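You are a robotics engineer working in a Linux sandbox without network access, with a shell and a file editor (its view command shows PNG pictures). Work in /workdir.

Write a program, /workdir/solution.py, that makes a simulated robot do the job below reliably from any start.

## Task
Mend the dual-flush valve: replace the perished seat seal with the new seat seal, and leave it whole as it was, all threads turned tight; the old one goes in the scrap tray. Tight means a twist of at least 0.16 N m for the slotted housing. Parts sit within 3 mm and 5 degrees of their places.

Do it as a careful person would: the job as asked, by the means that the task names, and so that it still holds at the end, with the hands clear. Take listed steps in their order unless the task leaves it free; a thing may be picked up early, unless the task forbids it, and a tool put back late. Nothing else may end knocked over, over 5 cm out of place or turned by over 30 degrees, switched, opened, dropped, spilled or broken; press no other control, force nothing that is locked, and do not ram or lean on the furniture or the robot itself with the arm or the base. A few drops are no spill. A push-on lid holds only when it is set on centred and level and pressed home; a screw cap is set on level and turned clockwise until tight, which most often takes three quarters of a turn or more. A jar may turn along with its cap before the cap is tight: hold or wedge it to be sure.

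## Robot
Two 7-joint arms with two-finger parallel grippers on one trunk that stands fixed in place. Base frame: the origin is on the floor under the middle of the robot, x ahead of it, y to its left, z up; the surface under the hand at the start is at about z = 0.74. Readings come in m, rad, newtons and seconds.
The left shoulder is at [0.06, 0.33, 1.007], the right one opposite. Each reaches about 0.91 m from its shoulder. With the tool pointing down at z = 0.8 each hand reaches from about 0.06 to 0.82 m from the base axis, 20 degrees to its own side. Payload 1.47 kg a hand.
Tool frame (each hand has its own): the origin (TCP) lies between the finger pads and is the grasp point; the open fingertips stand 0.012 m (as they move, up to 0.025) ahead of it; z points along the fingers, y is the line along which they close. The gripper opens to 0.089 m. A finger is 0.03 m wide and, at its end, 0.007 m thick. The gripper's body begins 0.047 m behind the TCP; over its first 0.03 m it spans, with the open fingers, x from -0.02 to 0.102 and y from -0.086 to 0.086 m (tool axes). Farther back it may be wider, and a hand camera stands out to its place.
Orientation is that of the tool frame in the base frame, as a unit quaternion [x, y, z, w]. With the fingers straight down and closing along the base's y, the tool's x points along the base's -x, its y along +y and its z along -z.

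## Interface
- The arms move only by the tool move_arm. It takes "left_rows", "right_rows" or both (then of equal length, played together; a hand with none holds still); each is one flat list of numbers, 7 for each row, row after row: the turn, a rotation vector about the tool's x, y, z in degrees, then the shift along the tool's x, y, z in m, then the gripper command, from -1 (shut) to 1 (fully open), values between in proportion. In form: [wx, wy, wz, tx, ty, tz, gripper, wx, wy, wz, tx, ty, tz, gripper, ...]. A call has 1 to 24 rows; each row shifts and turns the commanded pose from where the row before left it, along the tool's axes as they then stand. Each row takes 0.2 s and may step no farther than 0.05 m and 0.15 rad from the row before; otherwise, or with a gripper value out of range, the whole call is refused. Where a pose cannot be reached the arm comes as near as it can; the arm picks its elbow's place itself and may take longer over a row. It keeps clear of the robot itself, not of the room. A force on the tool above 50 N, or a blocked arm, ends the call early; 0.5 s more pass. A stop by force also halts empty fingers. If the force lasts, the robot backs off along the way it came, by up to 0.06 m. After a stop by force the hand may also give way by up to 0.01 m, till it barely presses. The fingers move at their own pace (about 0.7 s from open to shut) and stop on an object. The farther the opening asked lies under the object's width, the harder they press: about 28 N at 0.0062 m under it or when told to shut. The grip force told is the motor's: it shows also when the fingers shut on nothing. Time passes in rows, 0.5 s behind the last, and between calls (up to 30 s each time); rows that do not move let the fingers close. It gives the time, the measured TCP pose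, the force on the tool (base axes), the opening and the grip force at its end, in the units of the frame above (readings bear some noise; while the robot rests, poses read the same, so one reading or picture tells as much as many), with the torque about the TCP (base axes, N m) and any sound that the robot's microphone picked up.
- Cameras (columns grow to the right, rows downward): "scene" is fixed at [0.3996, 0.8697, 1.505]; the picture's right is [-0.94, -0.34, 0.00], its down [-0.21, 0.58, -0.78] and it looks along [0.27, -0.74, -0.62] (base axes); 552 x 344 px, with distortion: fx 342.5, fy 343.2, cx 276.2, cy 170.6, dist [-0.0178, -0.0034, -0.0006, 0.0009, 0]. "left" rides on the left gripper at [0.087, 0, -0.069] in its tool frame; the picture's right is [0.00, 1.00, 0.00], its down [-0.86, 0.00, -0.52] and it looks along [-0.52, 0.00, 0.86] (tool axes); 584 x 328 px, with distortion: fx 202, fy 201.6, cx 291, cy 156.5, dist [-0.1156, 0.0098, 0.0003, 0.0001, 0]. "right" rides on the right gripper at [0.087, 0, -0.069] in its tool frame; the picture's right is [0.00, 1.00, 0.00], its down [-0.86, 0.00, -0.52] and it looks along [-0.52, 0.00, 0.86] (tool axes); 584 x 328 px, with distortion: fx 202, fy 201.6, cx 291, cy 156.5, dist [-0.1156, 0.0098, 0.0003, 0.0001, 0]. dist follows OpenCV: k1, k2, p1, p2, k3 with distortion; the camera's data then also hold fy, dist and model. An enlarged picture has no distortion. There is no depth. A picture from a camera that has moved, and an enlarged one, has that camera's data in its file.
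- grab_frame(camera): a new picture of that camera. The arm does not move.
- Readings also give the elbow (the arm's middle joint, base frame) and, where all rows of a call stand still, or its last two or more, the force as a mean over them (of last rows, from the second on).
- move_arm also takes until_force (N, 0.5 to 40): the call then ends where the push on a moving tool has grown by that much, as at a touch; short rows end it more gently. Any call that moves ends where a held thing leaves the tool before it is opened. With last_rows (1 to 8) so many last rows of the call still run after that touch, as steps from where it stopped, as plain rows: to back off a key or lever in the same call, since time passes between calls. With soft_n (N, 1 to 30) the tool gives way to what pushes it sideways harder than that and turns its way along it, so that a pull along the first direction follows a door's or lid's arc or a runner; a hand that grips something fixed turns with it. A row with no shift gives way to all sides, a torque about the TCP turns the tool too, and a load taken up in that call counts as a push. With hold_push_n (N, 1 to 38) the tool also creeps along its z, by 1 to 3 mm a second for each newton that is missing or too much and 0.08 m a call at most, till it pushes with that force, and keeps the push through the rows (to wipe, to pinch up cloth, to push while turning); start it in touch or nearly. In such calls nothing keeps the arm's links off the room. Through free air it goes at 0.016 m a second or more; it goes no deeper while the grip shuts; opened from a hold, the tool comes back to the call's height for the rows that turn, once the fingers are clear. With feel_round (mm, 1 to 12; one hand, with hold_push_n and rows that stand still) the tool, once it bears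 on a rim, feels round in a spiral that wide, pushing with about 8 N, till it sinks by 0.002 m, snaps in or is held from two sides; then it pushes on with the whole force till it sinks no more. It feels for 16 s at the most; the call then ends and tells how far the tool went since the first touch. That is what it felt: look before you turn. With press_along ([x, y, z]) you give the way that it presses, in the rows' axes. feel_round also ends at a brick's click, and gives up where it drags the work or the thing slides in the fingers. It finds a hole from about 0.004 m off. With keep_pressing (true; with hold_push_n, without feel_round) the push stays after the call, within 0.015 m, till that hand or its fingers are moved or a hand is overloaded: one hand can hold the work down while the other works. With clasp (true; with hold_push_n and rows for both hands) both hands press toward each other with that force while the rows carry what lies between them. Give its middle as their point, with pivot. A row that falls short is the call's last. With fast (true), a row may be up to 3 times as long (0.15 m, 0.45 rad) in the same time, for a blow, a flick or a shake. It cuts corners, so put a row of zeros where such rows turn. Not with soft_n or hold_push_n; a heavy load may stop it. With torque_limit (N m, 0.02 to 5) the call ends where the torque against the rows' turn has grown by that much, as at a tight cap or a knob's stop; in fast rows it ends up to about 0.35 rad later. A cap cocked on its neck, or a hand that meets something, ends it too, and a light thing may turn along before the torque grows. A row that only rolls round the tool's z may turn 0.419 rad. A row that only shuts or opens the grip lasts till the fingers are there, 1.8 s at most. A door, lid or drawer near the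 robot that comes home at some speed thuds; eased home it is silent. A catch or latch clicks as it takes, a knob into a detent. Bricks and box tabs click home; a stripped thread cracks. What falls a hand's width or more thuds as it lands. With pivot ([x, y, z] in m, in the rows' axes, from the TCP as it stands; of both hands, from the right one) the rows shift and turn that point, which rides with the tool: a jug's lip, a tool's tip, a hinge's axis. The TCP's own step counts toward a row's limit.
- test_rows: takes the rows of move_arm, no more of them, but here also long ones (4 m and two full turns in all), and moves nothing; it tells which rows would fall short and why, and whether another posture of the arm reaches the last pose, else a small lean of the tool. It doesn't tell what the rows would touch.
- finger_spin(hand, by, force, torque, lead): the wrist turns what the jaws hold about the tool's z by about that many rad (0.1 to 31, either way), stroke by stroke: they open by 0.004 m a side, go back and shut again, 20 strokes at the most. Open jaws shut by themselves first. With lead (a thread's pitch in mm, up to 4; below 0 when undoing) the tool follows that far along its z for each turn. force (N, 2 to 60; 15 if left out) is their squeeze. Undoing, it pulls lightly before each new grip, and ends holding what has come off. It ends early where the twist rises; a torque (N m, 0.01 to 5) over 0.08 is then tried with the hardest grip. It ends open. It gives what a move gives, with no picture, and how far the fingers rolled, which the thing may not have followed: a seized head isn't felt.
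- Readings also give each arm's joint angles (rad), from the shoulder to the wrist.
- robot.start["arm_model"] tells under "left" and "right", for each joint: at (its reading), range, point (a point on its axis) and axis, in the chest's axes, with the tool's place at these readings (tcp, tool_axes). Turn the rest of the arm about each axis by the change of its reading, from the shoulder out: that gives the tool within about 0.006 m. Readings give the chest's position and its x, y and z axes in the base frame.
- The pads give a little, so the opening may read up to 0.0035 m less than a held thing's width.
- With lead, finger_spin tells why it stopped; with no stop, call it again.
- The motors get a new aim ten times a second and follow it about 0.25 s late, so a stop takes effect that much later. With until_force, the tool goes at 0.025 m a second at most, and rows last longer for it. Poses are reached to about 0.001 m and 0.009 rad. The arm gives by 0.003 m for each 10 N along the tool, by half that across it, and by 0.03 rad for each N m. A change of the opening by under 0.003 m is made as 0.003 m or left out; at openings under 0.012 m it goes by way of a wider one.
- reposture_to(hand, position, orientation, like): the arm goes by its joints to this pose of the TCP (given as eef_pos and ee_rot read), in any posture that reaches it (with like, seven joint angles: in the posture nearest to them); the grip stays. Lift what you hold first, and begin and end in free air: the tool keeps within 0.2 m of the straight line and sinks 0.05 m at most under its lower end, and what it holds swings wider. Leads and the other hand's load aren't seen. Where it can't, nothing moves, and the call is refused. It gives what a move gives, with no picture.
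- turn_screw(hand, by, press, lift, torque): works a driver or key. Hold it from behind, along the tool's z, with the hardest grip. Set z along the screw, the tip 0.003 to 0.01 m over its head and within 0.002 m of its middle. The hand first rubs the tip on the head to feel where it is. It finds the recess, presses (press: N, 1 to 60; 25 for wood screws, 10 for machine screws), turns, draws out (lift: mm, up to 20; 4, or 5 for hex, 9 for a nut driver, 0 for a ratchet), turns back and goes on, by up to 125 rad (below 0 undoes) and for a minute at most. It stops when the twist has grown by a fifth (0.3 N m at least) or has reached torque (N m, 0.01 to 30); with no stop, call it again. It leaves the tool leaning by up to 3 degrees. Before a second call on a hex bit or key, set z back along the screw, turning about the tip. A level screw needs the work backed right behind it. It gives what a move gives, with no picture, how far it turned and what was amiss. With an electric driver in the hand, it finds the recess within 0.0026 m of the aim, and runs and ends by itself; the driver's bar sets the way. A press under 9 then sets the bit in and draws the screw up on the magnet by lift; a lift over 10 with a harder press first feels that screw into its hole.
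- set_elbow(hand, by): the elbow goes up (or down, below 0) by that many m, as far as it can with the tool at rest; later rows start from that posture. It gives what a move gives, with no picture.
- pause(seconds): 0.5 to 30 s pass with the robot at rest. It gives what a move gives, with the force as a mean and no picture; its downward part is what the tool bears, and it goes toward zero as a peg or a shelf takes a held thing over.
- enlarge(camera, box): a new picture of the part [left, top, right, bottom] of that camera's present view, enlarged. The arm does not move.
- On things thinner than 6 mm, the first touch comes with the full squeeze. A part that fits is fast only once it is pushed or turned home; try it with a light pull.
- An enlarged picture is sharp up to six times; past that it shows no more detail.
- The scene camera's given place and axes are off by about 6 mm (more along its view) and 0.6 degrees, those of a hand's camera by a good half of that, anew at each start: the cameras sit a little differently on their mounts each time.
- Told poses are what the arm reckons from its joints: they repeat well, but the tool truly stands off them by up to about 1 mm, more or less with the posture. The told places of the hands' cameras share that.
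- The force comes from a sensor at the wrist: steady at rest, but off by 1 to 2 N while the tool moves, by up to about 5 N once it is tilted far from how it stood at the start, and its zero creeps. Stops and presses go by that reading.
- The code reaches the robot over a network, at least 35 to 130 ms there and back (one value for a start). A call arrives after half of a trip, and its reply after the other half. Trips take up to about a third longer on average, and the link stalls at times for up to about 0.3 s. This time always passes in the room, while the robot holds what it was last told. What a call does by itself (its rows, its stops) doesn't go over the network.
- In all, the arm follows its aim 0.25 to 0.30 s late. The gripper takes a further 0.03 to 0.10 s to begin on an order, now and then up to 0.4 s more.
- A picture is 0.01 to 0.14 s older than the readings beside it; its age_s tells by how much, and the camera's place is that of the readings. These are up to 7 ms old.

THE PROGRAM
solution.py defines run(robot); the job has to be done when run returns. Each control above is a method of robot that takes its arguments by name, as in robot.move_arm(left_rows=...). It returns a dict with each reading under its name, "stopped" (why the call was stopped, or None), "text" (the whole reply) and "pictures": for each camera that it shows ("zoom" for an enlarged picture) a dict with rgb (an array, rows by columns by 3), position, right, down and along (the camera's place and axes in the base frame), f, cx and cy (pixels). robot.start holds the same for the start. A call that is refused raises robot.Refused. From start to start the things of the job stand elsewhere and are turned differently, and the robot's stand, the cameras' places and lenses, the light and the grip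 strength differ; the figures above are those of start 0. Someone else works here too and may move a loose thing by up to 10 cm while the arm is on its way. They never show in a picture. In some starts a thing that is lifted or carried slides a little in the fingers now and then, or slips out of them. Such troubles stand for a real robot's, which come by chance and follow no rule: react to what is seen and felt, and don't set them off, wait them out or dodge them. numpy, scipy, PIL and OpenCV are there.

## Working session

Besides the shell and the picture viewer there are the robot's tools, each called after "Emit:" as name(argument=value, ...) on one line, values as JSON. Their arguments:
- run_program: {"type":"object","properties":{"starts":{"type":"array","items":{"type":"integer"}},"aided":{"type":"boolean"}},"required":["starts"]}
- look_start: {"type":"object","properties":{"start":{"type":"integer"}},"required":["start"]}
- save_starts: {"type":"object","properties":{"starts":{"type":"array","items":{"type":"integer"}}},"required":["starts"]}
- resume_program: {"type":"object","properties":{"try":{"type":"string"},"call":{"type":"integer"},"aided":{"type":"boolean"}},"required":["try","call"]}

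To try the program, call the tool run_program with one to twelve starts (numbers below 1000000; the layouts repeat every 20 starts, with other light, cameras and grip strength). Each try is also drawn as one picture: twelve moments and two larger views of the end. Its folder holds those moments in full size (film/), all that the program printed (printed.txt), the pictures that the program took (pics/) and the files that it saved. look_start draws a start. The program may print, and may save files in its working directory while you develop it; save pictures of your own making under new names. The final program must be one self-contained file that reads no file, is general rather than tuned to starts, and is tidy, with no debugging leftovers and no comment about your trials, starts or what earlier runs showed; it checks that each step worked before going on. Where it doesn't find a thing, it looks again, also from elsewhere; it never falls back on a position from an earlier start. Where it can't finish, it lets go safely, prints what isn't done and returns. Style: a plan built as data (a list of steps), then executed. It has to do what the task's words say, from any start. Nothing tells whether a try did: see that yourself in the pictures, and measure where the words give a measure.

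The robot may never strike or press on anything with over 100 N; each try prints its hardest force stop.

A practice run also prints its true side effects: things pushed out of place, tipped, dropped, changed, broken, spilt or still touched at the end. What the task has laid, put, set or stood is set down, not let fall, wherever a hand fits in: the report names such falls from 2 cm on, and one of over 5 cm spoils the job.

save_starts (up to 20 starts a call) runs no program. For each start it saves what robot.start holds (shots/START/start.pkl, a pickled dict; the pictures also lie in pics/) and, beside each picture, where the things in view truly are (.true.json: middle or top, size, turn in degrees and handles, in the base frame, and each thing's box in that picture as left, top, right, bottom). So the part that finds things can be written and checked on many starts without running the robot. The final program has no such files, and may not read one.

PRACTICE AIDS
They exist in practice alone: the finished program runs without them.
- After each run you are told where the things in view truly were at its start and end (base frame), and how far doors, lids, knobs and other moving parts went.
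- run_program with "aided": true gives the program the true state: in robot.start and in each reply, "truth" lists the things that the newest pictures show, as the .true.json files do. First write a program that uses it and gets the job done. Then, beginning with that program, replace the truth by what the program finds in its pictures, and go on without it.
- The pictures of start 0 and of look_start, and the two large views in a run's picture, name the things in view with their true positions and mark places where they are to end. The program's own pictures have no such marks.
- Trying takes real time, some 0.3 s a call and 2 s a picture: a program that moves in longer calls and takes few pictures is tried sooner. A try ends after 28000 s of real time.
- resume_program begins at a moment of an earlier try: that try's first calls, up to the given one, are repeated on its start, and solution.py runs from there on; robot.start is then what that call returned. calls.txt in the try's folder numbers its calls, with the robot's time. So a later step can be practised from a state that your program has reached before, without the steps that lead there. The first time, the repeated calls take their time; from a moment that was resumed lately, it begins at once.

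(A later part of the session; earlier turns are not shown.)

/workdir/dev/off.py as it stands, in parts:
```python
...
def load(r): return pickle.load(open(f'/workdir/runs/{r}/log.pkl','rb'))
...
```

```bash
cd /workdir; sed -n 560,1100p dev/p2.py
```

```text
            if found is not None:
                return found
        raise Mishap(f"the {what} is nowhere to be seen")

    def views_from(self, first_views, around):
        yield from first_views
        yield from self.lookouts(around)

    def find_tray(self):
        views = self.views_from([self.overlook(self.tray.base)], self.tray.base)
        self.tray = self.first_seen(self.spot_tray, views, "scrap tray")

    def find_lying(self, part, goal):
        """Look for a part round where it was last seen, then all over the bench."""
        def search(view, *region):
            for _ in range(4):
                rough = self.spot_part(view, part, *region)
                found = rough and self.examine(part, rough)
                if found or not rough:
                    return found
                self.false_leads.append(part.shape.middle(rough))
            return None

        last, self.false_leads = part.shape.footing(self.lying[part]), []
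        if len(self.misses) > 1:
            self.false_leads, self.misses = self.misses[-1:], []
        self.use_best_for(last, goal)
        self.arm.opening = FULL_GAP
        self.lying[part] = search(self.overlook(last, 0.14), last) or self.first_seen(search, self.lookouts(last), part.name)

    def measure(self, part, rough):
        """Where exactly a part lies that is close before the hand; None if it isn't there."""
        middle = part.shape.middle(rough)
        view = self.arm.look(middle, 0.028 + 0.6 * part.shape.height)
        ends = part.ends if part is DISC or not rough.on_end else [np.eye(3)]
        poses = guesses(view, part, self.footings(part, middle, 0.016, 0.002), [rough.axes @ end for end in ends], 0.002)
        found = best_pose(view, part.shape if rough.on_end else part.bored, [] if part.leans(rough) else poses, poses)
        return found if found.quality > 0.5 else None

    def measure_on_tube(self, part):
        """Where a part sits on the tube, seen from the hand's place before it; None if it isn't there."""
        seat, frame, span = self.tube + part.seat * UP, level_axes(self.arm.axes), part.shape.height + 0.008
        view = self.arm.look(seat + span / 2 * UP, 0.03 + span / 2)
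        grid = seat + lattice((0, 0, 1), (-0.002, 0.002, 0.001), (-0.003, 0.008, 0.001)) @ frame.T
        guess = match(view, part.shape, None if part.grey else part.colour, grid, frame, 0.0015)
        found = best_fit(view, part.shape, guess, [0.001, 0.0015, 0.003], [3, 3, 0], Fix(at_height(seat, guess.base[2]), frame))
        return found if guess.quality > 0.4 and found.quality > 0.5 else None

    def gauge(self):
        """Measure how the held part has slid and tipped in the fingers; gives the picture if that could be seen."""
        arm, part, expected = self.arm, self.held, self.held_fix()
        view = arm.look(expected.base + (part.shape.height / 2 - 0.008) * UP, 0.028 + 0.45 * part.shape.height)
        shape = Squashed(part.shape, min(arm.gap / part.width, 1.0)) if part.rubber else part.shape
        play = ([0.001, 0.0004, 0.006], [4, 5, 0]) if part.rubber else ([0.003, 0.0004, 0.006], [0.5, 5, 0])
        pivot, best = arm.position + 0.015 * arm.axes[:, 2], Fix(expected.base)
        for tip in (0, -8, 8, -16, 16):
            turn = spin(math.radians(tip) * arm.axes[:, 1])
            prior = Fix(pivot + turn @ (expected.base - pivot), turn @ expected.axes)
            grid = prior.base + lattice((0, 0, 1), (0, 0, 1), (-0.016, 0.010, 0.0005))
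            guess = match(view, shape, None if part.grey else part.colour, grid, prior.axes, 0.0012)
            found = best_fit(view, shape, guess, *play, prior)
            if guess.quality > 0.25 and found.quality > best.quality + (0.1 if tip else 0.0):
                best = found
            if best.quality > 0.7:
                break
        if not self.holding():
            raise Mishap(f"the {part.name} has left the fingers")
        if best.quality < 0.35:
            return None
        self.hold = Fix(arm.axes.T @ (best.base - arm.position), arm.axes.T @ best.axes, best.quality)
        return view

    # -------- taking and leaving parts

    def holding(self):
        return self.arm.pressing and (self.held.rubber or abs(self.arm.gap - self.held_width) < 0.0025)

    def held_fix(self):
        return Fix(self.arm.position + self.arm.axes @ self.hold.base, self.arm.axes @ self.hold.axes)

    def close_on(self, part, fix):
        """Shut the fingers on a part, which centres it and lines it up between them."""
        arm, was_on_tube = self.arm, self.on_tube.pop(part, None) is not None
        axis, middle = fix.axis @ arm.axes, (part.shape.middle(fix) - arm.position) @ arm.axes * [1, 0, 1]
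        kept, side = ([0, 1, 0], [1, 0, 0]) if abs(axis[1]) > 0.7 else ([1, 0, 1], [0, 1, 0])
        axis = unit(axis * kept)
        self.hold = Fix(middle - part.shape.height / 2 * axis, np.column_stack([np.cross(side, axis), side, axis]))
        arm.set_opening(part.grip)
        self.held, self.held_width = part, arm.gap
        widths = [part.width] if was_on_tube else [part.width, 2 * part.shape.radius, part.shape.height]
        yields = part.rubber and not was_on_tube
        if not (arm.pressing and (yields or any(abs(arm.gap - width) < 0.003 for width in widths))):
            self.lying[part] = Fix(at_height(fix.base, self.table)) if was_on_tube else fix
            self.let_go()
            raise Mishap(f"the fingers missed the {part.name}")
        self.lying.pop(part, None)
        self.spent, self.misses, self.balked = [], [], None

    def let_go(self, opening=None):
        self.arm.set_opening(opening or self.held.opening)
        self.held = None

    def stand_before_valve(self, part, level):
        """Bring the open hand to a little before where it would pinch a part on the tube; gives that place."""
        arm = self.arm
        axes = arm.facing(self.tube, LEAN)
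        position = pinch_place(part, Fix(self.tube + level * UP), axes)
        before = position - 0.06 * level_axes(axes)[:, 0]
        arm.opening = part.opening
        if apart(arm.position, before) > 0.01 or np.trace(axes.T @ arm.axes) < 2.99:
            self.travel(before, axes)
        self.descend(before)
        return position

    def pull_off(self, part):
        """Pinch a part on the tube and lift it over the tube's top."""
        arm, level = self.arm, self.on_tube[part]
        arm.creep(self.stand_before_valve(part, level))
        self.close_on(part, Fix(self.tube + level * UP))
        if arm.feel(0.014 * UP, 25 if part is CAP else 14, 0.004):
            self.let_go()
            self.on_tube[part] = level
            arm.shift(-0.06 * arm.ahead, 0.015)
            if part is HOUSING:
                self.unscrew(120)
            raise Mishap(f"the {part.name} doesn't come off")
        if part.rubber:     # it goes soft as it leaves the tube, and would drop back if that took long
            arm.shift(0.249 * UP, SWIFT)
        else:
            arm.shift((self.tube[2] + 0.018 - self.held_fix().base[2]) * UP, 0.012)
        self.gauge()
        if self.held_fix().base[2] < self.tube[2] + 0.008:
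            arm.shift(0.012 * UP, 0.012)

    def grasps(self, part, fix):
        """Ways to pinch a lying part: the cost, the tool's axes, and the part's pose with the end that is to be its top."""
        poses, found = [fix], []
        if not (part.one_way or fix.on_end):
            poses.append(part.flipped(fix))
        along = math.degrees(math.atan2(fix.axis[1], fix.axis[0])) + np.arange(0, 360, 15)
        for lean in LEANS:
            for axes in self.arm.facing(fix.base, lean, SWINGS) if fix.on_end else tool_axes(along, lean):
                askew = abs(axes[:, 1] @ fix.axis)
                if askew < 0.3 or askew > 0.99 and part.shape.height < 0.06 and not part.rubber:
                    for pose in poses:
                        cost = 0.03 * askew + 0.0008 * landing(part, axes.T @ pose.axis)[1]
                        found.append((cost + (0.0 if lean == LEAN and pose.tilt < 16 else 0.05), axes, pose))
        return found

    def pick_up(self, part):
        """Pinch a part that lies on the bench and lift it; True if it is held upright in the usual way."""
        arm, footing = self.arm, part.shape.footing(self.lying[part])
        floor = min(footing[2], self.floor(footing) + 0.005)
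        costs, all_axes, poses = zip(*self.grasps(part, self.lying[part]))
        positions = np.array([pinch_place(part, pose, axes, floor) for pose, axes in zip(poses, all_axes)])
        arm.opening = part.opening
        best = self.choose(part, positions, np.array(all_axes), np.array(costs), footing[2])
        axes, pose = all_axes[best], poses[best]
        away = standoff(part, pose, axes)
        self.descend(positions[best] + away)
        found = self.measure(part, pose)
        if not found:
            self.misses.append(footing)
            raise Mishap(f"the {part.name} isn't where it seemed to be")
        footing = part.shape.footing(found)
        position = pinch_place(part, found, axes, min(footing[2], self.floor(footing) + 0.005))
        arm.creep(position + min(away[2], arm.position[2] - position[2]) * UP)
        arm.creep(position + 0.005 * UP, 4)
        if arm.feel(position - arm.position, 3, SLOW):
            arm.shift(0.001 * UP)
        self.close_on(part, found)
        arm.shift((0.049 if part.rubber else 0.03) * UP, SWIFT if part.rubber else 0.006)
        usual = found.tilt < 16 and np.allclose(axes[2], tool_axes(0, LEAN)[2])
        if usual:
            self.gauge()
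        return usual

    def take(self, part, goal):
        """End with a part held in the usual way by an arm that reaches the goal, righting it or handing it on first."""
        for _ in range(6):
            if self.held:
                usual = False
            elif part in self.on_tube:
                self.use_best_for(self.tube, goal)
                self.pull_off(part)
                usual = True
            else:
                self.find_lying(part, goal)
                self.use_best_for(self.lying[part].base, goal)
                usual = self.pick_up(part)
            if usual and self.arm.strain(goal) < REACH:
                return
            self.set_down()
        raise Mishap(f"the {part.name} won't stand upright")

    def lay(self, places, costs, lean, opening):
        """Bring the held part down on the best of these places until it rests, let go and draw back."""
        arm, part, level = self.arm, self.held, tool_axes(0, lean)
        footing = part.shape.footing(Fix(level @ self.hold.base, level @ self.hold.axes))
        footing[2] = min(footing[2], lowest_corner(level, arm.gap))
        swings = np.tile(SWINGS, len(places))
        places, costs = np.repeat(places, len(SWINGS), 0), np.repeat(costs, len(SWINGS))
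        all_axes = arm.facing(places, lean, swings)
        positions = places - all_axes @ (footing @ level)
        # A part laid on its side is best taken again if its top doesn't point away from the arm.
        costs = costs + 0.05 * np.maximum(np.sum((all_axes @ self.hold.axis) * arm.towards(places), -1) - 0.2, 0)
        position = positions[self.choose(part, positions, all_axes, costs, places[0, 2])]
        self.descend(position + 0.018 * UP)
        for _ in range(3):
            arm.feel((position[2] - 0.008 - arm.position[2]) * UP, 2.5, SLOW)
            if arm.position[2] < position[2] + 0.005:
                break
        self.lying[part], self.spent = self.held_fix(), []
        self.let_go(opening)
        arm.creep(arm.position + standoff(part, self.lying[part], arm.axes))

    def set_down(self):
        """Put the held part on a free spot of the table, upright if the hand can turn it that far."""
        spots, costs = self.free_spots(self.held)
        self.lay(spots, 0.1 * costs, landing(self.held, self.hold.axis)[0], self.held.opening)

    def slip_on(self):
        """Lower the held part over the tube to its seat and leave it there."""
        arm, part = self.arm, self.held
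        axes = arm.facing(self.tube, LEAN)
        over = self.tube + 0.014 * UP - axes @ self.hold.base
        self.travel(over, axes)
        arm.creep(over)
        view, tube = self.gauge(), Fix(self.tube, level_axes(axes))
        if view is None or self.held_fix().tilt > (14 if part.rubber else 4):
            raise Mishap(f"the {part.name} doesn't sit right in the fingers")
        if part is not HOUSING:
            grid = self.tube + lattice((0, 0, 1), (-0.01, 0.01, 0.001), (-0.003, 0.003, 0.001)) @ tube.axes.T
            seen = fit(view, TUBE, match(view, TUBE, None, grid, tube.axes, 0.001), [0.001, 0.004, 0.002], prior=tube)
            tube = seen if seen.quality > 0.7 else tube
        if apart(tube.base, self.tube) > 0.004:
            raise Mishap("the valve has shifted")
        if part.shape.height > 0.03:    # a tall part has to be plumb
            arm.move((arm.position, spin(np.cross(self.held_fix().axis, UP)) @ arm.axes))
        self.find_mouth(tube.base)
        self.slide_down(tube.base[2] + part.seat)
        self.on_tube[part] = part.seat
        self.let_go()
        arm.shift(0.003 * UP)
        arm.shift(-0.06 * arm.ahead, 0.015)

    def find_mouth(self, top):
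        """Ease the held part's bore over the tube's top, trying nearer and farther, which the camera judges worst."""
        arm, part = self.arm, self.held
        over = top + (0.003 - (part.shape.height - 0.004 if part is HOUSING else 0.0)) * UP
        for ahead in (0.0, 0.002, -0.002, 0.004, -0.004):
            for _ in range(2):
                arm.creep(arm.position + over + ahead * arm.ahead - self.held_fix().base, pace=SLOW)
            arm.feel(-0.008 * UP, 5, 0.001)
            if self.held_fix().base[2] < over[2] - 0.0055:
                return
        raise Mishap(f"the {part.name} doesn't go over the tube")

    def slide_down(self, seat):
        """Lower the held part to this height, giving way to whatever pushes it sideways."""
        arm, part = self.arm, self.held
        unloaded, stalls = arm.read("contact_force"), 0
        snug = seat + (0.009 if part is CAP else 0.003)
        while arm.feel((snug - self.held_fix().base[2]) * UP, 5, 0.003) and self.held_fix().base[2] > snug:
            push = (arm.read("contact_force") - unloaded) * [1, 1, 0]
            stalls += 1
            if stalls > (1 if part.rubber else 8):
                raise Mishap(f"the {part.name} catches on its way down")
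            arm.shift(0.0007 * push / max(np.linalg.norm(push), 0.5) + 0.0005 * UP)
            if stalls % 3 == 0:
                self.gauge()
        press, beyond = (18, 0.008) if part is CAP else (3, 0.003) if part.rubber else (5, 0.004)
        arm.feel((seat - beyond - self.held_fix().base[2]) * UP, press, 0.002)

    # -------- the thread

    def straddle(self):
        """Put the open fingers round the housing from above; gives the height at which the palm meets the tube."""
        self.use(self.main)
        arm = self.arm
        axes = arm.facing(self.tube, 0)
        ahead, entry = level_axes(axes)[:, 0], self.tube - 0.037 * UP
        arm.opening, self.wound = 0.079, 0.0
        if apart(arm.position, entry - 0.07 * ahead) > 0.03 or arm.twisted:
            self.travel(entry - 0.07 * ahead, arm.facing(self.tube, 30))
        arm.move((entry - 0.07 * ahead + 0.013 * UP, arm.facing(self.tube, 20)), (entry - 0.05 * ahead, axes))
        arm.creep(entry, 8)
        arm.opening = 0.072
        for _ in range(3):
            touched = arm.feel((self.tube[2] - 0.053 - arm.position[2]) * UP, 2.5, 0.002)
            if abs(arm.position[2] - (self.tube[2] - 0.046)) < 0.0035 and touched:
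                return arm.position[2]
        raise Mishap("the palm doesn't find the tube's top")

    def wind(self, goal, pace=20, lead=0.0, **limit):
        """Roll the wrist to this angle (degrees, clockwise from above); True if the limit ended it."""
        before, turn = self.arm.axes, goal - self.wound
        try:
            return self.arm.roll(turn, pace, lead, **limit)
        finally:
            rolled = math.degrees(math.atan2(self.arm.axes[:, 0] @ before[:, 1], self.arm.axes[:, 0] @ before[:, 0]))
            self.wound += turn / 2 + (rolled - turn / 2 + 180) % 360 - 180

    def grip_housing(self, angle, height):
        arm = self.arm
        arm.shift((height - arm.position[2]) * UP)
        self.wind(angle)
        arm.shift(at_height(self.tube, height) - arm.position)
        arm.set_opening(0.0)
        if abs(arm.gap - HOUSING.width) > 0.003:
            raise Mishap("the fingers missed the housing")

    def unstraddle(self):
        arm = self.arm
        arm.set_opening(0.079)
        arm.shift((self.tube[2] - 0.037 - arm.position[2]) * UP)
        self.wind(0.0)
        back = arm.position - 0.07 * arm.ahead
        arm.move((back, arm.axes), (back - 0.01 * arm.ahead + 0.02 * UP, arm.facing(self.tube, LEAN)), pace=0.015)

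    def stroke_ends(self):
        """The wrist angles between which it turns the housing: anticlockwise end first."""
        return (-STROKE, 0.0) if self.main.outward > 0 else (0.0, STROKE)

    # -------- the plan's actions

    def survey(self):
        start = [View(self.robot.start["pictures"][camera]) for camera in ("left", "right", "scene")]
        for arm in self.arms:
            self.rest(arm)
        middle = np.array([0.6, 0.0, self.table])
        tube = self.first_seen(self.spot_valve, self.views_from(start, middle), "valve")
        self.main = min(self.arms, key=lambda arm: apart(arm.shoulder, tube))
        self.use(self.main)
        self.bench_view = self.overlook(at_height(tube, self.table) - [0.17, 0, 0])
        views = [self.bench_view, *start]
        self.tray = self.first_seen(self.spot_tray, self.views_from(views, tube), "scrap tray")
        seal = self.first_seen(lambda view: self.spot_part(view, NEW_SEAL), self.views_from(views, tube), NEW_SEAL.name)
        self.lying[NEW_SEAL] = self.board = Fix(NEW_SEAL.shape.footing(seal))
        self.use(self.main)
        axes = self.arm.facing(tube, LEAN)
        frame = level_axes(axes)
        for back, up, doubt in ((0.09, 0.075, 0.024), (0.045, 0.015, 0.006)):
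            position = pinch_place(CAP, Fix(tube + CAP.seat * UP), axes) + frame @ [-back, 0, up]
            if up > 0.05:
                self.travel(position, axes)
            self.arm.move((position, axes), pace=0.02)
            view = self.arm.look(tube - 0.02 * UP, 0.04 + doubt)
            grid = tube + CAP.seat * UP + lattice(*[(-doubt, doubt, doubt / 8)] * 3) @ frame.T
            cap = match(view, CAP.shape, CAP.colour, grid, frame, 0.0015 + doubt / 24)
            found = best_fit(view, VALVE_HEAD, Fix(cap.base - CAP.seat * UP, frame), [0.02] * 3)
            if cap.quality < 0.6 or found.quality < 0.7:
                raise Mishap("the valve's head isn't where it seemed to be")
            tube = found.base
        self.tube, self.table = tube, tube[2] - TUBE_HEIGHT
        self.plate = self.spot_plate(self.bench_view)

    def follow_valve(self):
        """Look down on the tube's mouth, and take note if the stand has shifted."""
        self.use(self.main)
        self.arm.opening = FULL_GAP
        position = self.above(self.tube - 0.02 * self.arm.towards(self.tube))
        if CAP not in self.on_tube and self.arrive(position, self.arm.facing(self.tube, 15)):
            view, grid = self.arm.look(self.tube, 0.045), self.bench_grid(self.tube[2], self.tube, 0.03, 0.001)
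            found = fit(view, TUBE_MOUTH, match(view, TUBE_MOUTH, None, grid, slack=0.001), [0.003, 0.003, 0])
            if found.quality > 0.7 and apart(found.base, self.tube) > 0.0025:
                self.plate.place.base += found.base - self.tube
                self.tube = found.base

    def park(self, part):
        """Take a part off the valve and stand it on the table."""
        self.take(part, self.tube)
        self.set_down()
        found = self.measure(part, Fix(self.lying[part].base))
        if not found:
            raise Mishap(f"the {part.name} doesn't stand where it was set down")
        self.lying[part] = found

    def unscrew(self, degrees=THREAD_TURN):
        palm = self.straddle()
        low, high = self.stroke_ends()
        for done in np.arange(0, degrees, STROKE):
            self.grip_housing(high, palm + 0.002)
            self.wind(high - 25, 4, THREAD_PITCH)
            self.wind(max(low, high - (degrees - done)), lead=THREAD_PITCH)
            self.arm.set_opening(0.072)
        self.unstraddle()

    def scrap(self, part):
        """Lay a part in the scrap tray."""
        if part in self.lying and self.lies_in_tray(part):
            return
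        self.take(part, self.tray.base)
        self.find_tray()
        place = self.tray.base + 0.004 * UP - 0.012 * self.arm.towards(self.tray.base)
        self.lay(place[None], np.zeros(1), 32, part.width + 0.008)
        if not self.lies_in_tray(part):
            raise Mishap(f"the {part.name} isn't seen in the scrap tray")

    def lies_in_tray(self, part):
        self.use_best_for(self.tray.base)
        self.arm.opening = FULL_GAP
        self.find_tray()
        floor = self.tray.base + lattice((-0.04, 0.04, 0.003), (-0.04, 0.04, 0.003), (0.004, 0.004, 1)) @ self.tray.axes.T
        found = guess_at(self.arm.look(self.tray.base, 0.1), part, floor, np.eye(3), 0.003)
        if found.quality > 0.35:
            self.lying[part] = found
        return found.quality > 0.35

    def refit(self, part):
        """Put a part on the valve and see that it sits in its place."""
        self.take(part, self.tube)
        self.slip_on()
        if part is not HOUSING:
            self.check_seated(part)

    def check_seated(self, part):
        found = self.measure_on_tube(part)
        if not found:
            raise Mishap(f"the {part.name} isn't seen on the valve")
        level = found.base[2] - self.tube[2]
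        if level > part.seat + 0.0025 or found.tilt > 6:
            self.on_tube[part] = max(level, part.seat)
            raise Mishap(f"the {part.name} isn't down on its seat")

    def tighten(self):
        arm = self.main
        palm = self.straddle()
        low, high = self.stroke_ends()
        for _ in range(6):
            self.grip_housing(low, palm + 0.004)
            unloaded = arm.read("ft_torque")[2]
            if self.wind(high, 12, THREAD_PITCH, torque_limit=0.1):
                for _ in range(16):
                    if abs(arm.read("ft_torque")[2] - unloaded) > TIGHT:
                        self.unstraddle()
                        return
                    self.wind(self.wound + 2.5)
            arm.set_opening(0.072)
        self.unstraddle()
        raise Mishap("the housing doesn't come tight")

    def stand_clear(self):
        """Take the hands clear, first lowering anything still held until it rests."""
        if self.held:
            self.arm.feel((self.table - self.arm.position[2]) * UP, 4)
            self.let_go()
        self.rise()
        self.rest(self.arm)

    # -------- after a mishap

    def give_up_hold(self):
        """Open the fingers, noting where their part is to be looked for: on the tube first, if it was near that."""
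        part, base = self.held, self.held_fix().base
        if apart(base, self.tube) < 0.07 and base[2] > self.tube[2] + part.seat - 0.01:
            self.on_tube[part] = part.seat
        else:
            self.lying[part] = Fix(at_height(base, self.table))
        self.let_go()

    def regain(self):
        """End with the hand empty and up in the clear, having set down what it still held."""
        arm = self.arm
        arm.wait(1.5)
        if self.held and not self.holding():
            self.give_up_hold()
        if self.tube is not None and not self.held and apart(arm.position, self.tube) < 0.02 and arm.axes[2, 2] < -0.99:
            self.unstraddle()
        elif arm.position[2] < self.safe_height() - 0.03 and arm.feel(0.02 * UP, 15) and self.held:
            if apart(self.held_fix().base, self.tube) < 0.01:
                self.give_up_hold()
        if not arm.reaches((self.above(arm.position), arm.axes)):
            arm.move((self.above(arm.position - 0.05 * arm.towards(arm.position)), arm.facing(arm.position, LEAN)))
        self.rise()
        if self.held:
            if abs(landing(self.held, self.hold.axis)[0] - LEAN) < 20 and self.held_fix().tilt < 20:
                self.gauge()
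            self.set_down()
            self.rise()
        if self.tube is not None:
            self.follow_valve()


# ---------------------------------------------------------------- the plan

TRIES = 8
PLAN = [
    ("find the valve, the new seal and the scrap tray", Job.survey),
    ("take off the top cap", Job.park, CAP),
    ("take off the stop collar", Job.park, COLLAR),
    ("unscrew the housing", Job.unscrew),
    ("take off the housing", Job.park, HOUSING),
    ("take off the ballast ring", Job.park, RING),
    ("take off the float", Job.park, FLOAT),
    ("take off the lift disc", Job.park, DISC),
    ("lay the perished seal in the scrap tray", Job.scrap, OLD_SEAL),
    ("see that the valve stands where it stood", Job.follow_valve),
    ("fit the new seal", Job.refit, NEW_SEAL),
    ("fit the lift disc", Job.refit, DISC),
    ("fit the float", Job.refit, FLOAT),
    ("fit the ballast ring", Job.refit, RING),
    ("fit the housing", Job.refit, HOUSING),
    ("screw the housing tight", Job.tighten),
    ("fit the stop collar", Job.refit, COLLAR),
    ("press on the top cap", Job.refit, CAP),
    ("take the hands clear", Job.stand_clear),
]


def attempt(job, title, action, *parts):
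    """Carry out a step, trying again after a mishap; True if it was done."""
    for _ in range(TRIES):
        try:
            action(job, *parts)
            return True
        except (Mishap, job.robot.Refused) as mishap:
            print(f"Trouble while trying to {title}: {mishap}")
        for _ in range(TRIES):
            try:
                job.regain()
                break
            except (Mishap, job.robot.Refused) as mishap:
                print(f"Trouble while getting clear: {mishap}")
    return False


def run(robot):
    job = Job(robot)
    for number, step in enumerate(PLAN):
        if not attempt(job, *step):
            attempt(job, *PLAN[-1])
            print("Not done: " + "; ".join(title for title, *_ in PLAN[number:-1]))
            return
    print("The valve is mended.")
```

```bash
cd /workdir; cat dev/wrap.py; cat dev/x7.py; cat dev/calls.py; cat dev/ep.py; ls runs | tail -30
```

```text
# ---- development wrapper
import pickle, traceback, time as _time
_LOG=[]; _CALLS=[]; _T={}; _S=dict(t=0,job=None,step='')
def _mm(v): return np.round(np.asarray(v)*1e3,1).tolist()
class _Spy:
    def __init__(s,r): s.r=r; s.start=r.start; s.Refused=r.Refused; s.note(r.start)
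    def note(s,rep):
        _S['seen']={t['name'] for t in rep.get('truth',[])}
        for t in rep.get('truth',[]): _T[t['name']]=t
    def __getattr__(s,n):
        f=getattr(s.r,n)
        def g(**k):
            rep=f(**k)
            if rep.get('pictures'): s.note(rep)
            if 't' in rep: _S['t']=rep['t']
            ex=[l for l in rep['text'].split('\n') if not l.startswith(('t:','left_','right_','chest','left joints','right joints','stopped in')) and 'stops so far' not in l] if n in('move_arm','reposture_to') else []
            if n=='reposture_to' or (n=='test_rows' and 'every row is in reach' not in rep['text']): ex=[n,rep['text'][:150] if n=='test_rows' else '']
            if rep.get('stopped') and 'as was asked' not in rep['stopped']: ex.append(rep['stopped'][:200])
            if ex: print(f"   ! t={_S['t']}",ex)
            _CALLS.append((n,_S['step'],{a:b for a,b in k.items() if 'rows' not in a},{a:b for a,b in rep.items() if a not in('pictures','truth')}))
            for c,p in (rep.get('pictures') or {}).items():
                j=_S['job']; a=j.arm
                _LOG.append(dict(step=_S['step'],t=_S['t'],pic=p,truth={t['name']:t for t in rep.get('truth',[])},pose=(a.position,a.axes),mount=a.mount,gap=a.gap,call=len(_CALLS),tag=traceback.extract_stack()[-3].name))
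            return rep
        return g
def _true(part):
    t=_T.get(part.name)
    if t is None or 'centre' not in t: return None,None
    return np.array(t['centre'])-part.shape.height/2*UP,t
def _rep(tag,job,part,fix):
    B,t=_true(part); F=level_axes(job.arm.axes)
    if fix is None: print(f"  {tag} {part.name[:9]} t={_S['t']} NONE true={t and (t['centre'],t['tilt'])} seen={part.name in _S['seen']}"); return
    if _LOG: _LOG[-1].setdefault('fix',[]).append((part.name,fix.base,fix.axes,fix.quality))
    print(f"  {tag} {part.name[:9]} t={_S['t']} q={fix.quality:.2f} tilt={fix.tilt:.1f}"+(f" err={_mm(F.T@(part.shape.middle(fix)-t['centre']))} T={t['tilt']} yaw={t['yaw']}"+('' if fix.on_end else f" ax={math.degrees(math.atan2(fix.axis[1],fix.axis[0])):.0f}") if B is not None else f" at={_mm(fix.base)}"))
def _hook(name,after):
    f=getattr(Job,name)
    def g(job,*a,**k):
        r=f(job,*a,**k); after(job,r,*a); return r
    setattr(Job,name,g)
_hook('measure',lambda j,r,p,*a:_rep('near',j,p,r))
_hook('measure_on_tube',lambda j,r,p,*a:(_rep('seat',j,p,r),r and print('     level',_mm(r.base[2]-j.tube[2]-p.seat))))
_hook('examine',lambda j,r,p,*a:_rep('exam',j,p,r))
_hook('spot_part',lambda j,r,v,p,*a:_rep('spot',j,p,r))
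def _g(j,r):
    a=j.arm; F=level_axes(a.axes); h=j.held_fix(); h.quality=j.hold.quality; _rep('hand',j,j.held,r and h)
    print('     slide',_mm(F.T@(a.position-pinch_place(j.held,h,a.axes))*-1),'gap',a.gap,'gf',a.read('gripper_force'))
_hook('gauge',_g)
_hook('spot_tray',lambda j,r,*a:print('  tray',r is not None and 'scrap' in _T and (_mm((r.base-_T['scrap']['top'])[:2]),round((math.degrees(math.atan2(r.axes[1,0],r.axes[0,0]))-_T['scrap']['yaw']+45)%90-45))))
_hook('spot_plate',lambda j,r,*a:print('  plate',round(math.degrees(math.atan2(r.place.axes[1,0],r.place.axes[0,0])))))
_hook('lies_in_tray',lambda j,r,p:_rep('intray',j,p,j.lying[p] if r else None))
def _ch(j,r,part,P,A,costs,floor):
    a=j.arm; ax=A[r]; out=a.towards(P[r]); side=ax[:,1]
    room=clearance(a.balls(part.opening,P[r],ax),[b for b in j.blocks(part) if b.top>floor+0.003])
    print('  choose',a.side,'lay' if j.held else 'pick','at',np.round(P[r][:2]-j.tube[:2],2),'d',round(float(apart(P[r],a.shoulder)),2),'lean',round(math.degrees(math.atan2(-ax[2,0],-ax[2,2]))),'swing',round(a.outward*math.degrees(math.atan2(-side@out,np.cross(out,side)[2]))),'room',_mm(room),'cost',round(float(costs[r]),3),'spent',len(j.spent))
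_hook('choose',_ch)
_hook('close_on',lambda j,r,*a:(not j.held_fix().tilt<16) and print('  closed gap',j.arm.gap,j.arm.read('joint angles').round(2).tolist()))
_hook('slide_down',lambda j,r,seat:print('  down',_mm(j.held_fix().base[2]-seat),j.arm.read('contact_force'),'stops',sum(1 for c in _CALLS[-25:] if c[1]==_S['step'] and c[3].get('stopped'))))
_hook('straddle',lambda j,r:print('  palm',_mm(r-j.tube[2]),j.arm.read('joint angles').round(2).tolist()))
_hook('find_mouth',lambda j,r,*a:print('  entry stops',sum(1 for c in _CALLS[-15:] if c[1]==_S['step'] and c[2].get('until_force')==5 and c[3].get('stopped')),j.arm.side,j.arm is j.main))
_fit=fit
def fit(view,shape,guess,*a,**k):
    r=_fit(view,shape,guess,*a,**k)
    if (shape is TUBE or shape is TUBE_MOUTH) and 'repair stand' in _T:
        j=_S['job']; F=level_axes(j.arm.axes); print('  mouth' if shape is TUBE_MOUTH else '  tubeseen',f'g={guess.quality:.2f} q={r.quality:.2f}','shift',_mm(F.T@(r.base-j.tube)),'err',_mm(F.T@(r.base-[*_T['repair stand']['centre'][:2],0.979])))
    return r
_un=Job.unstraddle
def _u(j): print('  unstraddle wound',round(j.wound,1),'T',j.arm.read('ft_torque'),'grips',sum(1 for c in _CALLS if c[1]==_S['step'] and 'torque_limit' in c[2])); _un(j)
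Job.unstraddle=_u
_rg=Job.regain
def _r(j):
    part=j.held; a=j.arm
    if part:
        at=j.held_fix().base; j.robot.grab_frame(camera='scene'); j.robot.pause(seconds=2); j.robot.grab_frame(camera='scene'); t=_T.get(part.name)
        print('  LOSS',part.name,'t',_S['t'],'hand at',np.round(at-at_height(j.tube,j.table),3),'now',t and (np.round(np.array(t['centre'])-at_height(j.tube,j.table),3),t['tilt']),part.name in _S['seen'])
    _rg(j)
Job.regain=_r
_STATES=[]; _PARTS={p.name:p for p in (CAP,COLLAR,HOUSING,RING,FLOAT,DISC,OLD_SEAL,NEW_SEAL)}
def _enc(v,job):
    if isinstance(v,Part): return ('@part',v.name)
    if isinstance(v,Arm): return ('@arm',v.side)
    if isinstance(v,Block): return ('@block',_enc(v.place,job),v.radius,v.top,v.half,v.hollow)
    if isinstance(v,Fix): return ('@fix',v.base,v.axes,v.quality)
    if isinstance(v,View): return ('@view',v.picture,v.eye,v.axes)
    if isinstance(v,dict): return ('@dict',[(_enc(a,job),_enc(b,job)) for a,b in v.items()])
    if isinstance(v,(set,list)): return ('@'+type(v).__name__,[_enc(a,job) for a in v])
    return v
def _dec(v,arms):
    if not(isinstance(v,tuple) and v and isinstance(v[0],str) and v[0][0]=='@'): return v
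    k=v[0][1:]
    if k=='part': return _PARTS[v[1]]
    if k=='arm': return arms[v[1]]
    if k=='block': return Block(_dec(v[1],arms),*v[2:])
    if k=='fix': return Fix(*v[1:])
    if k=='view': return View(*v[1:])
    if k=='dict': return {_dec(a,arms):_dec(b,arms) for a,b in v[1]}
    return dict(set=set,list=list)[k](_dec(a,arms) for a in v[1])
def _save(job,title):
    _STATES.append(dict(title=title,call=len(_CALLS),job={k:_enc(v,job) for k,v in job.__dict__.items() if k!='robot'},arms={a.side:{k:v for k,v in a.__dict__.items() if k not in('robot','reading')} for a in job.arms}))
if '_RESUME' in globals():
    import base64,zlib
    _R=pickle.loads(zlib.decompress(base64.b64decode(_RESUME))); PLAN=PLAN[[s[0] for s in PLAN].index(_R['title']):]
    def _init(job,robot):
        arms={}
        for s,d in _R['arms'].items(): a=arms[s]=Arm.__new__(Arm); a.__dict__.update(d,robot=robot,reading=_R['reading'])
        job.__dict__.update(globals().get('_EXTRA',{})); job.__dict__.update({k:_dec(v,arms) for k,v in _R['job'].items()},robot=robot)
    Job.__init__=_init
_attempt=attempt
def attempt(job,title,action,*parts):
    _save(job,title); _STATES[-1]['reading']={k:v for k,v in job.arm.reading.items() if k not in('pictures','truth')}
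    _S['job']=job; _S['step']=title; print(f"# {title} t={_S['t']} call={len(_CALLS)}")
    r=_attempt(job,title,action,*parts)
    if action.__name__=='survey' and r and 'top cap' in _T: print('  tube err',_mm(level_axes(job.arm.axes).T@(job.tube-[*_T['top cap']['centre'][:2],0.979])),job.arm.side)
    return r
_run=run
def run(robot):
    import io,contextlib
    spy=_Spy(robot); buf=io.StringIO()
    try:
        with contextlib.redirect_stdout(buf):
            try: _run(spy)
            except Exception: print(traceback.format_exc())
    finally:
        open('dev.txt','w').write(buf.getvalue()); pickle.dump(_LOG,open('log.pkl','wb')); pickle.dump(_CALLS,open('calls.pkl','wb')); pickle.dump(_STATES,open('states.pkl','wb'))
        L=buf.getvalue().split('\n'); print('\n'.join([l[:170] for l in L if l.startswith(('Trouble','Not done','The valve')) or 'Error' in l][-8:]))

# ---- deliberate drops
_RNG=np.random.default_rng(); _DONE=set(); _P=globals().get('_P',1.0)
_arr=Job.arrive
def _drop(job,position,axes):
    arm=job.arm
    if job.held and _S['step'] not in _DONE:
        _DONE.add(_S['step'])
        if _RNG.random()<_P:
            job.rise(); goal=job.above(position); f=_RNG.uniform(0.3,0.7)
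            rows=arm.rows([(goal,axes)],FAST); n=max(1,int(f*len(rows)))
            if arm.reaches((goal,axes)):
                arm.play(rows[:n]); mode=_RNG.integers(3)
                if mode==2 and job.held is not HOUSING or mode==1 and job.held.one_way:
                    ax=arm.axes@spin([0,math.radians(_RNG.uniform(30,80)),0])
                    if ax[2,0]<arm.axes[2,0]: ax=arm.axes@(arm.axes.T@ax).T
                    if arm.reaches((arm.position+0.05*UP,ax)): arm.move((arm.position+0.05*UP,ax))
                    rows=[[0]*6]*(n+3)
                arm.opening=job.held.opening
                try: arm.play(rows[n:n+3] if mode else [[0]*6]*3)
                except Mishap: pass
                print('  DROP mode',mode)
                raise Mishap('dropped on purpose')
    return _arr(job,position,axes)
Job.arrive=_drop
import pickle,sys,numpy as np
C=pickle.load(open(f'/workdir/runs/{sys.argv[1]}/calls.pkl','rb')); t0,t1=float(sys.argv[2]),float(sys.argv[3]); t=0
side=sys.argv[4] if len(sys.argv)>4 else 'left'
for i,(n,step,k,r) in enumerate(C):
    t=r.get('t',t)
    if t0<=t<=t1 and n!='test_rows':
        g=lambda x:r.get(side+'_'+x)
        print(i+1,n[:7],t,{a:b for a,b in k.items() if a in('until_force','torque_limit','soft_n','hold_push_n')},g('eef_pos'),'F',g('contact_force'),'Tz',g('ft_torque') and g('ft_torque')[2],'gap',g('finger_gap'),'gf',g('gripper_force'),(r.get('stopped') or '')[:70], 'H:'+str(r['heard']) if 'heard' in r else '')
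"""one line per drop episode"""
import sys,glob,re
for r in sorted(glob.glob(f'/workdir/runs/{sys.argv[1]}*')):
    T=open(r+'/dev.txt').read().split('\n# ')
    for i,b in enumerate(T):
        L=b.split('\n'); loss=[l for l in L if 'LOSS' in l]
        tr=[l.split(': ',1)[1] for l in L if l.startswith('Trouble') and 'on purpose' not in l]
        if not loss and not tr: continue
        t0=float(re.search(r't=([\d.]+)',L[0])[1]); t1=float(re.search(r't=([\d.]+)',T[i+1])[1]) if i+1<len(T) else 0
        m=re.search(r'now \(array\(\[(.*?)\]\), (\d+)',loss[0]) if loss else None
        short=lambda s:'miss' if 'missed' in s else 'notthere' if "isn't where" in s else 'unseen' if 'nowhere' in s else 'reach' if 'reach' in s else 'way' if "hand's way" in s else 'left' if 'left the' in s else s[-28:]
        print(r.split('_start')[1],L[0].split(' t=')[0][:26].ljust(26),int(t0),int(t1-t0),(re.sub(' +','',m[1]),int(m[2])) if m else '','FAIL' if 'Not done' in T[min(i+1,len(T)-1)] and i+2==len(T) else '',[short(s) for s in tr])
032_start44
032_start45
032_start46
032_start47
032_start48
032_start49
032_start50
032_start51
033_start42
033_start43
033_start46
033_start52
033_start53
033_start54
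033_start55
033_start56
034_start54
034_start56
034_start57
034_start58
034_start59
034_start60
034_start61
034_start62
034_start63
034_start64
034_start65
034_start66
035_start60
035_start62
```

```bash
cd /workdir; cat > dev/snap.py <<'E'
import pickle,sys,glob,numpy as np
for pat in sys.argv[1:]:
  for r in sorted(glob.glob(f'/workdir/runs/{pat}*')):
    try: C=pickle.load(open(r+'/calls.pkl','rb'))
    except Exception: continue
    out=[]
    for i,(n,step,k,rep) in enumerate(C):
        if step!='press on the top cap' or n=='test_rows': continue
        h=[l for l in rep['text'].split('\n') if l.startswith('heard')]
        if k.get('until_force')==18 or h:
            s='left' if abs(rep['left_contact_force'][2])>abs(rep['right_contact_force'][2]) else 'right'
            out.append((i,k.get('until_force'),rep['t'],rep[s+'_contact_force'][2],bool(rep.get('stopped')),[x[:40] for x in h]))
    print(r.split('/')[-1],out)
E
python3 dev/snap.py 032 033 034
```

```text
032_start40 [(426, 18, 669.8, 14.7, False, ['heard: snap'])]
032_start41 [(440, 18, 660.4, 1.3, True, ['heard: snap'])]
032_start42 [(606, None, 859.4, 0.5, True, ['heard: thud']), (700, 18, 992.5, 12.5, False, ['heard: snap'])]
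032_start43 []
032_start44 [(428, 18, 683.5, 15.0, False, ['heard: snap'])]
032_start45 [(428, 18, 666.8, 0.8, True, ['heard: snap'])]
032_start46 [(771, 18, 945.1, 14.4, False, ['heard: snap'])]
032_start47 [(432, 18, 649.2, 0.3, True, ['heard: snap'])]
032_start48 [(437, 18, 688.9, 10.1, False, [])]
032_start49 [(439, 18, 692.9, 9.4, False, []), (440, None, 694.6, -0.4, False, ['heard: snap'])]
032_start50 [(430, 18, 674.4, 12.9, False, ['heard: snap'])]
032_start51 [(441, 18, 691.5, 9.7, False, [])]
033_start42 [(578, 18, 837.9, 11.1, False, ['heard: snap'])]
033_start43 [(641, 18, 890.5, 11.9, False, ['heard: snap'])]
033_start46 [(574, 18, 852.3, 14.4, False, ['heard: snap'])]
033_start52 [(515, 18, 743.2, 10.9, False, ['heard: snap'])]
033_start53 [(494, 18, 743.7, 12.8, False, ['heard: snap'])]
033_start54 []
033_start55 [(572, 18, 831.7, 11.8, False, ['heard: snap'])]
033_start56 [(560, 18, 825.2, 12.0, False, ['heard: snap'])]
034_start54 [(456, 18, 699.9, 9.6, False, ['heard: snap'])]
034_start56 [(453, 18, 706.5, 15.9, False, ['heard: snap'])]
034_start57 [(472, 18, 724.5, 9.3, False, []), (473, None, 726.0, -0.5, False, ['heard: snap'])]
034_start58 [(537, 18, 835.3, 10.0, False, []), (538, None, 836.8, -0.5, False, ['heard: snap'])]
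034_start59 [(521, 18, 825.9, 11.4, False, ['heard: snap'])]
034_start60 [(478, 18, 756.8, 10.2, False, ['heard: snap'])]
034_start61 [(479, 18, 706.9, 16.2, False, ['heard: snap'])]
034_start62 [(457, 18, 661.5, 12.1, False, ['heard: snap'])]
034_start63 [(468, 18, 715.5, 11.3, False, ['heard: snap'])]
034_start64 [(452, 18, 713.0, 13.1, False, ['heard: snap'])]
034_start65 [(519, 18, 813.4, 11.3, False, ['heard: snap'])]
034_start66 [(599, 18, 962.3, 10.8, False, ['heard: snap'])]
```

```bash
cd /workdir; for r in 032_start48 032_start51 032_start49 032_start45 034_start61; do echo == $r; grep -A30 '# press on' runs/$r/dev.txt | grep -E 'hand|slide|down|seat|level|tubeseen'; python3 - <<E
import pickle
C=pickle.load(open('/workdir/runs/$r/calls.pkl','rb'))
for i,(n,step,k,r) in enumerate(C):
    if k.get('until_force')==18:
        for j in range(i-2,i+3):
            n,step,k,r=C[j]
            if n=='test_rows': continue
            s='left' if r['left_finger_gap']<0.07 else 'right'
            print(j,n,k,r['t'],r[s+'_eef_pos'],r[s+'_contact_force'],r[s+'_finger_gap'],r['stopped'],[l for l in r['text'].split('\n') if 'heard' in l])
E
done; ls runs/032_start48; cat runs/032_start48/printed.txt | tail -30
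```

```text
== 032_start48
  hand top cap t=675.2 q=0.67 tilt=0.7 err=[0.3, 0.2, -0.0] T=0 yaw=-83.0
     slide [1.5, 0.1, -1.1] gap 0.0308 gf 27.4
  hand top cap t=682.4 q=0.86 tilt=0.9 err=[0.1, 0.3, 0.3] T=0 yaw=-91.0
     slide [1.1, 0.0, -0.8] gap 0.0308 gf 28.3
  down 1.1 [-3.8 -1.4 10.1] stops 0
  seat top cap t=693.7 q=0.98 tilt=0.5 err=[0.5, 0.5, 0.2] T=0 yaw=-92.0
     level 1.3
# take the hands clear t=693.7 call=442
435 move_arm {'until_force': 6} 685.0 [0.3585, 0.4296, 1.1697] [-0.7, 0.0, 0.0] 0.0656 None []
436 move_arm {'until_force': 5} 686.5 [0.3585, 0.4297, 1.1697] [-0.7, 0.1, 0.1] 0.0656 None []
437 move_arm {'until_force': 18} 688.9 [0.3582, 0.4296, 1.1698] [-0.7, 0.1, 0.0] 0.0656 None []
438 move_arm {} 690.4 [0.3586, 0.4296, 1.1697] [-0.7, 0.2, 0.0] 0.0656 None []
439 move_arm {} 691.3 [0.3586, 0.4297, 1.1697] [-0.6, 0.1, 0.0] 0.0656 None []
== 032_start51
  hand top cap t=678.5 q=0.78 tilt=1.0 err=[-0.5, -0.5, 0.4] T=0 yaw=-101.0
     slide [0.1, 0.0, -0.0] gap 0.0304 gf 27.9
  hand top cap t=685.1 q=0.72 tilt=0.7 err=[-0.2, -0.1, 0.9] T=0 yaw=-89.0
     slide [0.3, -0.0, -0.4] gap 0.0304 gf 28.2
  down 0.8 [-3.3  2.4  9.7] stops 0
  seat top cap t=695.5 q=0.91 tilt=0.2 err=[0.6, 0.0, 1.0] T=0 yaw=-89.0
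     level 1.2
# take the hands clear t=695.5 call=446
439 move_arm {'until_force': 6} 687.6 [0.6051, 0.0613, 1.0151] [-0.6, 0.2, 0.0] 0.0304 None []
440 move_arm {'until_force': 5} 689.0 [0.605, 0.0612, 1.0024] [-0.5, -0.3, -0.2] 0.0304 None []
441 move_arm {'until_force': 18} 691.5 [0.6049, 0.0608, 0.9951] [-3.3, 2.4, 9.7] 0.0304 None []
442 move_arm {} 692.9 [0.6047, 0.061, 0.9946] [-0.4, 0.2, 0.5] 0.0477 None []
443 move_arm {} 693.9 [0.6048, 0.0615, 0.99] [-0.5, 0.2, 0.3] 0.0477 None []
== 032_start49
  hand top cap t=680.0 q=0.76 tilt=1.2 err=[0.4, 0.4, 0.7] T=0 yaw=-80.0
     slide [1.2, 0.1, -0.0] gap 0.0304 gf 27.5
  hand top cap t=686.2 q=0.78 tilt=1.8 err=[1.0, 0.4, -0.1] T=0 yaw=-90.0
     slide [1.3, 0.0, -0.0] gap 0.0304 gf 27.9
  down 0.8 [-4.1 -2.   9.4] stops 0
  seat top cap t=697.1 q=0.93 tilt=0.3 err=[1.1, 0.3, 1.2] T=0 yaw=-90.0
     level 1.4
# take the hands clear t=697.1 call=444
437 move_arm {'until_force': 6} 688.9 [0.3597, 0.4298, 1.1718] [0.0, 0.0, 0.2] 0.0653 None []
438 move_arm {'until_force': 5} 690.4 [0.3597, 0.4298, 1.1718] [0.1, -0.1, 0.4] 0.0653 None []
439 move_arm {'until_force': 18} 692.9 [0.3594, 0.4298, 1.1719] [0.0, -0.1, 0.3] 0.0653 None []
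440 move_arm {} 694.6 [0.3597, 0.4298, 1.1718] [0.1, 0.0, 0.3] 0.0653 None ['heard: snap']
441 move_arm {} 695.5 [0.3597, 0.4298, 1.1718] [0.2, 0.1, 0.4] 0.0653 None []
== 032_start45
  hand top cap t=652.7 q=0.82 tilt=0.1 err=[-0.6, 1.4, 0.7] T=0 yaw=-109.0
     slide [-0.3, -0.0, 0.3] gap 0.0308 gf 27.9
  hand top cap t=657.9 q=0.80 tilt=0.7 err=[-1.1, 0.6, 0.6] T=0 yaw=-90.0
     slide [-0.1, -0.0, 0.4] gap 0.0308 gf 28.4
  down 0.7 [-1.5 -1.3  0.8] stops 2
  seat top cap t=670.2 q=1.00 tilt=0.3 err=[0.9, 1.7, 0.5] T=0 yaw=-90.0
     level -0.0
# take the hands clear t=670.2 call=433
426 move_arm {} 662.8 [0.6048, 0.1621, 1.0085] [0.0, -0.4, -0.5] 0.0308 None []
427 move_arm {'until_force': 5} 664.0 [0.6045, 0.1618, 1.0018] [-0.6, -0.7, 0.1] 0.0308 None []
428 move_arm {'until_force': 18} 666.8 [0.6043, 0.1615, 0.9939] [-1.5, -1.3, 0.8] 0.0308 stopped in row 9 (left hand): the force on the tool changed by as much as was asked; the commanded pose now lies on the row's line, as far along as the tool got ['heard: snap']
429 move_arm {} 667.8 [0.6053, 0.162, 0.9937] [0.0, -0.4, -0.3] 0.0481 None []
430 move_arm {} 668.7 [0.6055, 0.1619, 0.997] [-0.6, -0.2, -0.5] 0.0481 None []
== 034_start61
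  hand top cap t=685.5 q=0.77 tilt=1.8 err=[0.0, 0.7, 1.3] T=0 yaw=-78.0
     slide [0.8, -0.0, -0.6] gap 0.0308 gf 28.8
  hand top cap t=691.0 q=0.77 tilt=2.5 err=[-0.3, -0.3, 1.4] T=1 yaw=-90.0
     slide [1.1, -0.0, 0.3] gap 0.0308 gf 27.9
  tubeseen g=0.90 q=0.94 shift [-0.1, -0.0, -0.9] err [1.0, 0.6, 1.0]
  down 0.9 [-4.6 -2.1 16.2] stops 2
  seat top cap t=710.5 q=1.00 tilt=0.5 err=[0.9, 0.7, 1.5] T=0 yaw=-90.0
     level -0.4
# take the hands clear t=710.5 call=484
477 move_arm {'until_force': 3} 703.6 [0.6536, -0.1893, 1.0043] [0.4, 0.1, -0.1] 0.0308 None []
478 move_arm {'until_force': 5} 704.4 [0.6534, -0.1894, 1.0033] [0.1, -0.1, 0.2] 0.0308 None []
479 move_arm {'until_force': 18} 706.9 [0.6537, -0.1889, 0.9949] [-4.6, -2.1, 16.2] 0.0308 None ['heard: snap']
480 move_arm {} 708.4 [0.6537, -0.1891, 0.9948] [-0.2, 0.1, 0.1] 0.0481 None []
481 move_arm {} 709.1 [0.6531, -0.1894, 0.9895] [0.2, 0.1, 0.0] 0.0481 None []
calls.pkl
calls.txt
dev.txt
film
film.png
log.pkl
pics
printed.txt
solution.py
states.pkl
The valve is mended.
```

```bash
cd /workdir; cat > dev/snd.py <<'E'
import pickle,sys,glob,collections
c=collections.Counter(); F=collections.defaultdict(list)
for pat in sys.argv[1:]:
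  for r in sorted(glob.glob(f'/workdir/runs/{pat}*')):
    try: C=pickle.load(open(r+'/calls.pkl','rb'))
    except Exception: continue
    for i,(n,step,k,rep) in enumerate(C):
        for l in rep['text'].split('\n'):
            if l.startswith('heard'): c[step,l]+=1
for k,v in sorted(c.items()): print(v,k)
E
python3 dev/snd.py 032 033 034; python3 - <<'E'
import pickle
for r in ['034_start61','034_start62','034_start56']:
    C=pickle.load(open(f'/workdir/runs/{r}/calls.pkl','rb'))
    for i,(n,step,k,r) in enumerate(C):
        if 'heard: pop' in r['text']:
            for j in range(i-1,i+2):
                n,step,k,r=C[j]
                if n=='test_rows': continue
                s='left' if r['left_finger_gap']<0.06 else 'right'
                print(j,n,k,r['t'],r[s+'_eef_pos'],r[s+'_contact_force'],r[s+'_finger_gap'],r['stopped'],[l for l in r['text'].split('\n') if 'heard' in l], [k for k in r if not k.startswith(('left','right'))])
E
```

```text
1 ('fit the float', 'heard: thud')
2 ('fit the lift disc', 'heard: thud')
1 ('lay the perished seal in the scrap tray', 'heard: thud, thud')
28 ('press on the top cap', 'heard: snap')
1 ('press on the top cap', 'heard: thud')
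1 ('take off the ballast ring', 'heard: thud')
1 ('take off the stop collar', 'heard: thud')
32 ('take off the top cap', 'heard: pop')
1 ('take off the top cap', 'heard: thud')
27 move_arm {} 24.9 [0.6555, -0.1889, 0.9947] [0.2, 1.1, -0.2] 0.0308 None [] ['stopped', 'text', 't', 'chest position', 'chest axes']
28 move_arm {'until_force': 25} 26.3 [0.6557, -0.1898, 1.009] [-0.1, 0.1, -0.4] 0.0308 None ['heard: pop'] ['stopped', 'text', 't', 'chest position', 'chest axes', 'heard']
29 move_arm {} 27.3 [0.6558, -0.1894, 1.0279] [-0.3, 0.2, -0.7] 0.0308 None [] ['stopped', 'text', 't', 'chest position', 'chest axes']
27 move_arm {} 22.9 [0.6053, -0.041, 0.993] [-0.2, -0.1, 0.4] 0.0304 None [] ['stopped', 'text', 't', 'chest position', 'chest axes']
28 move_arm {'until_force': 25} 24.3 [0.6052, -0.0411, 1.0072] [-0.1, 0.1, 0.2] 0.0304 None ['heard: pop'] ['stopped', 'text', 't', 'chest position', 'chest axes', 'heard']
29 move_arm {} 25.2 [0.6047, -0.0408, 1.0271] [0.1, 0.0, 0.1] 0.0304 None [] ['stopped', 'text', 't', 'chest position', 'chest axes']
27 move_arm {} 26.4 [0.6061, -0.0913, 0.9938] [0.2, 1.3, 0.3] 0.0304 None [] ['stopped', 'text', 't', 'chest position', 'chest axes']
28 move_arm {'until_force': 25} 27.8 [0.6058, -0.0914, 1.0079] [0.4, 0.5, -0.2] 0.0304 None ['heard: pop'] ['stopped', 'text', 't', 'chest position', 'chest axes', 'heard']
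29 move_arm {} 28.9 [0.6054, -0.0917, 1.0276] [0.2, 1.1, 0.2] 0.0304 None [] ['stopped', 'text', 't', 'chest position', 'chest axes']
```

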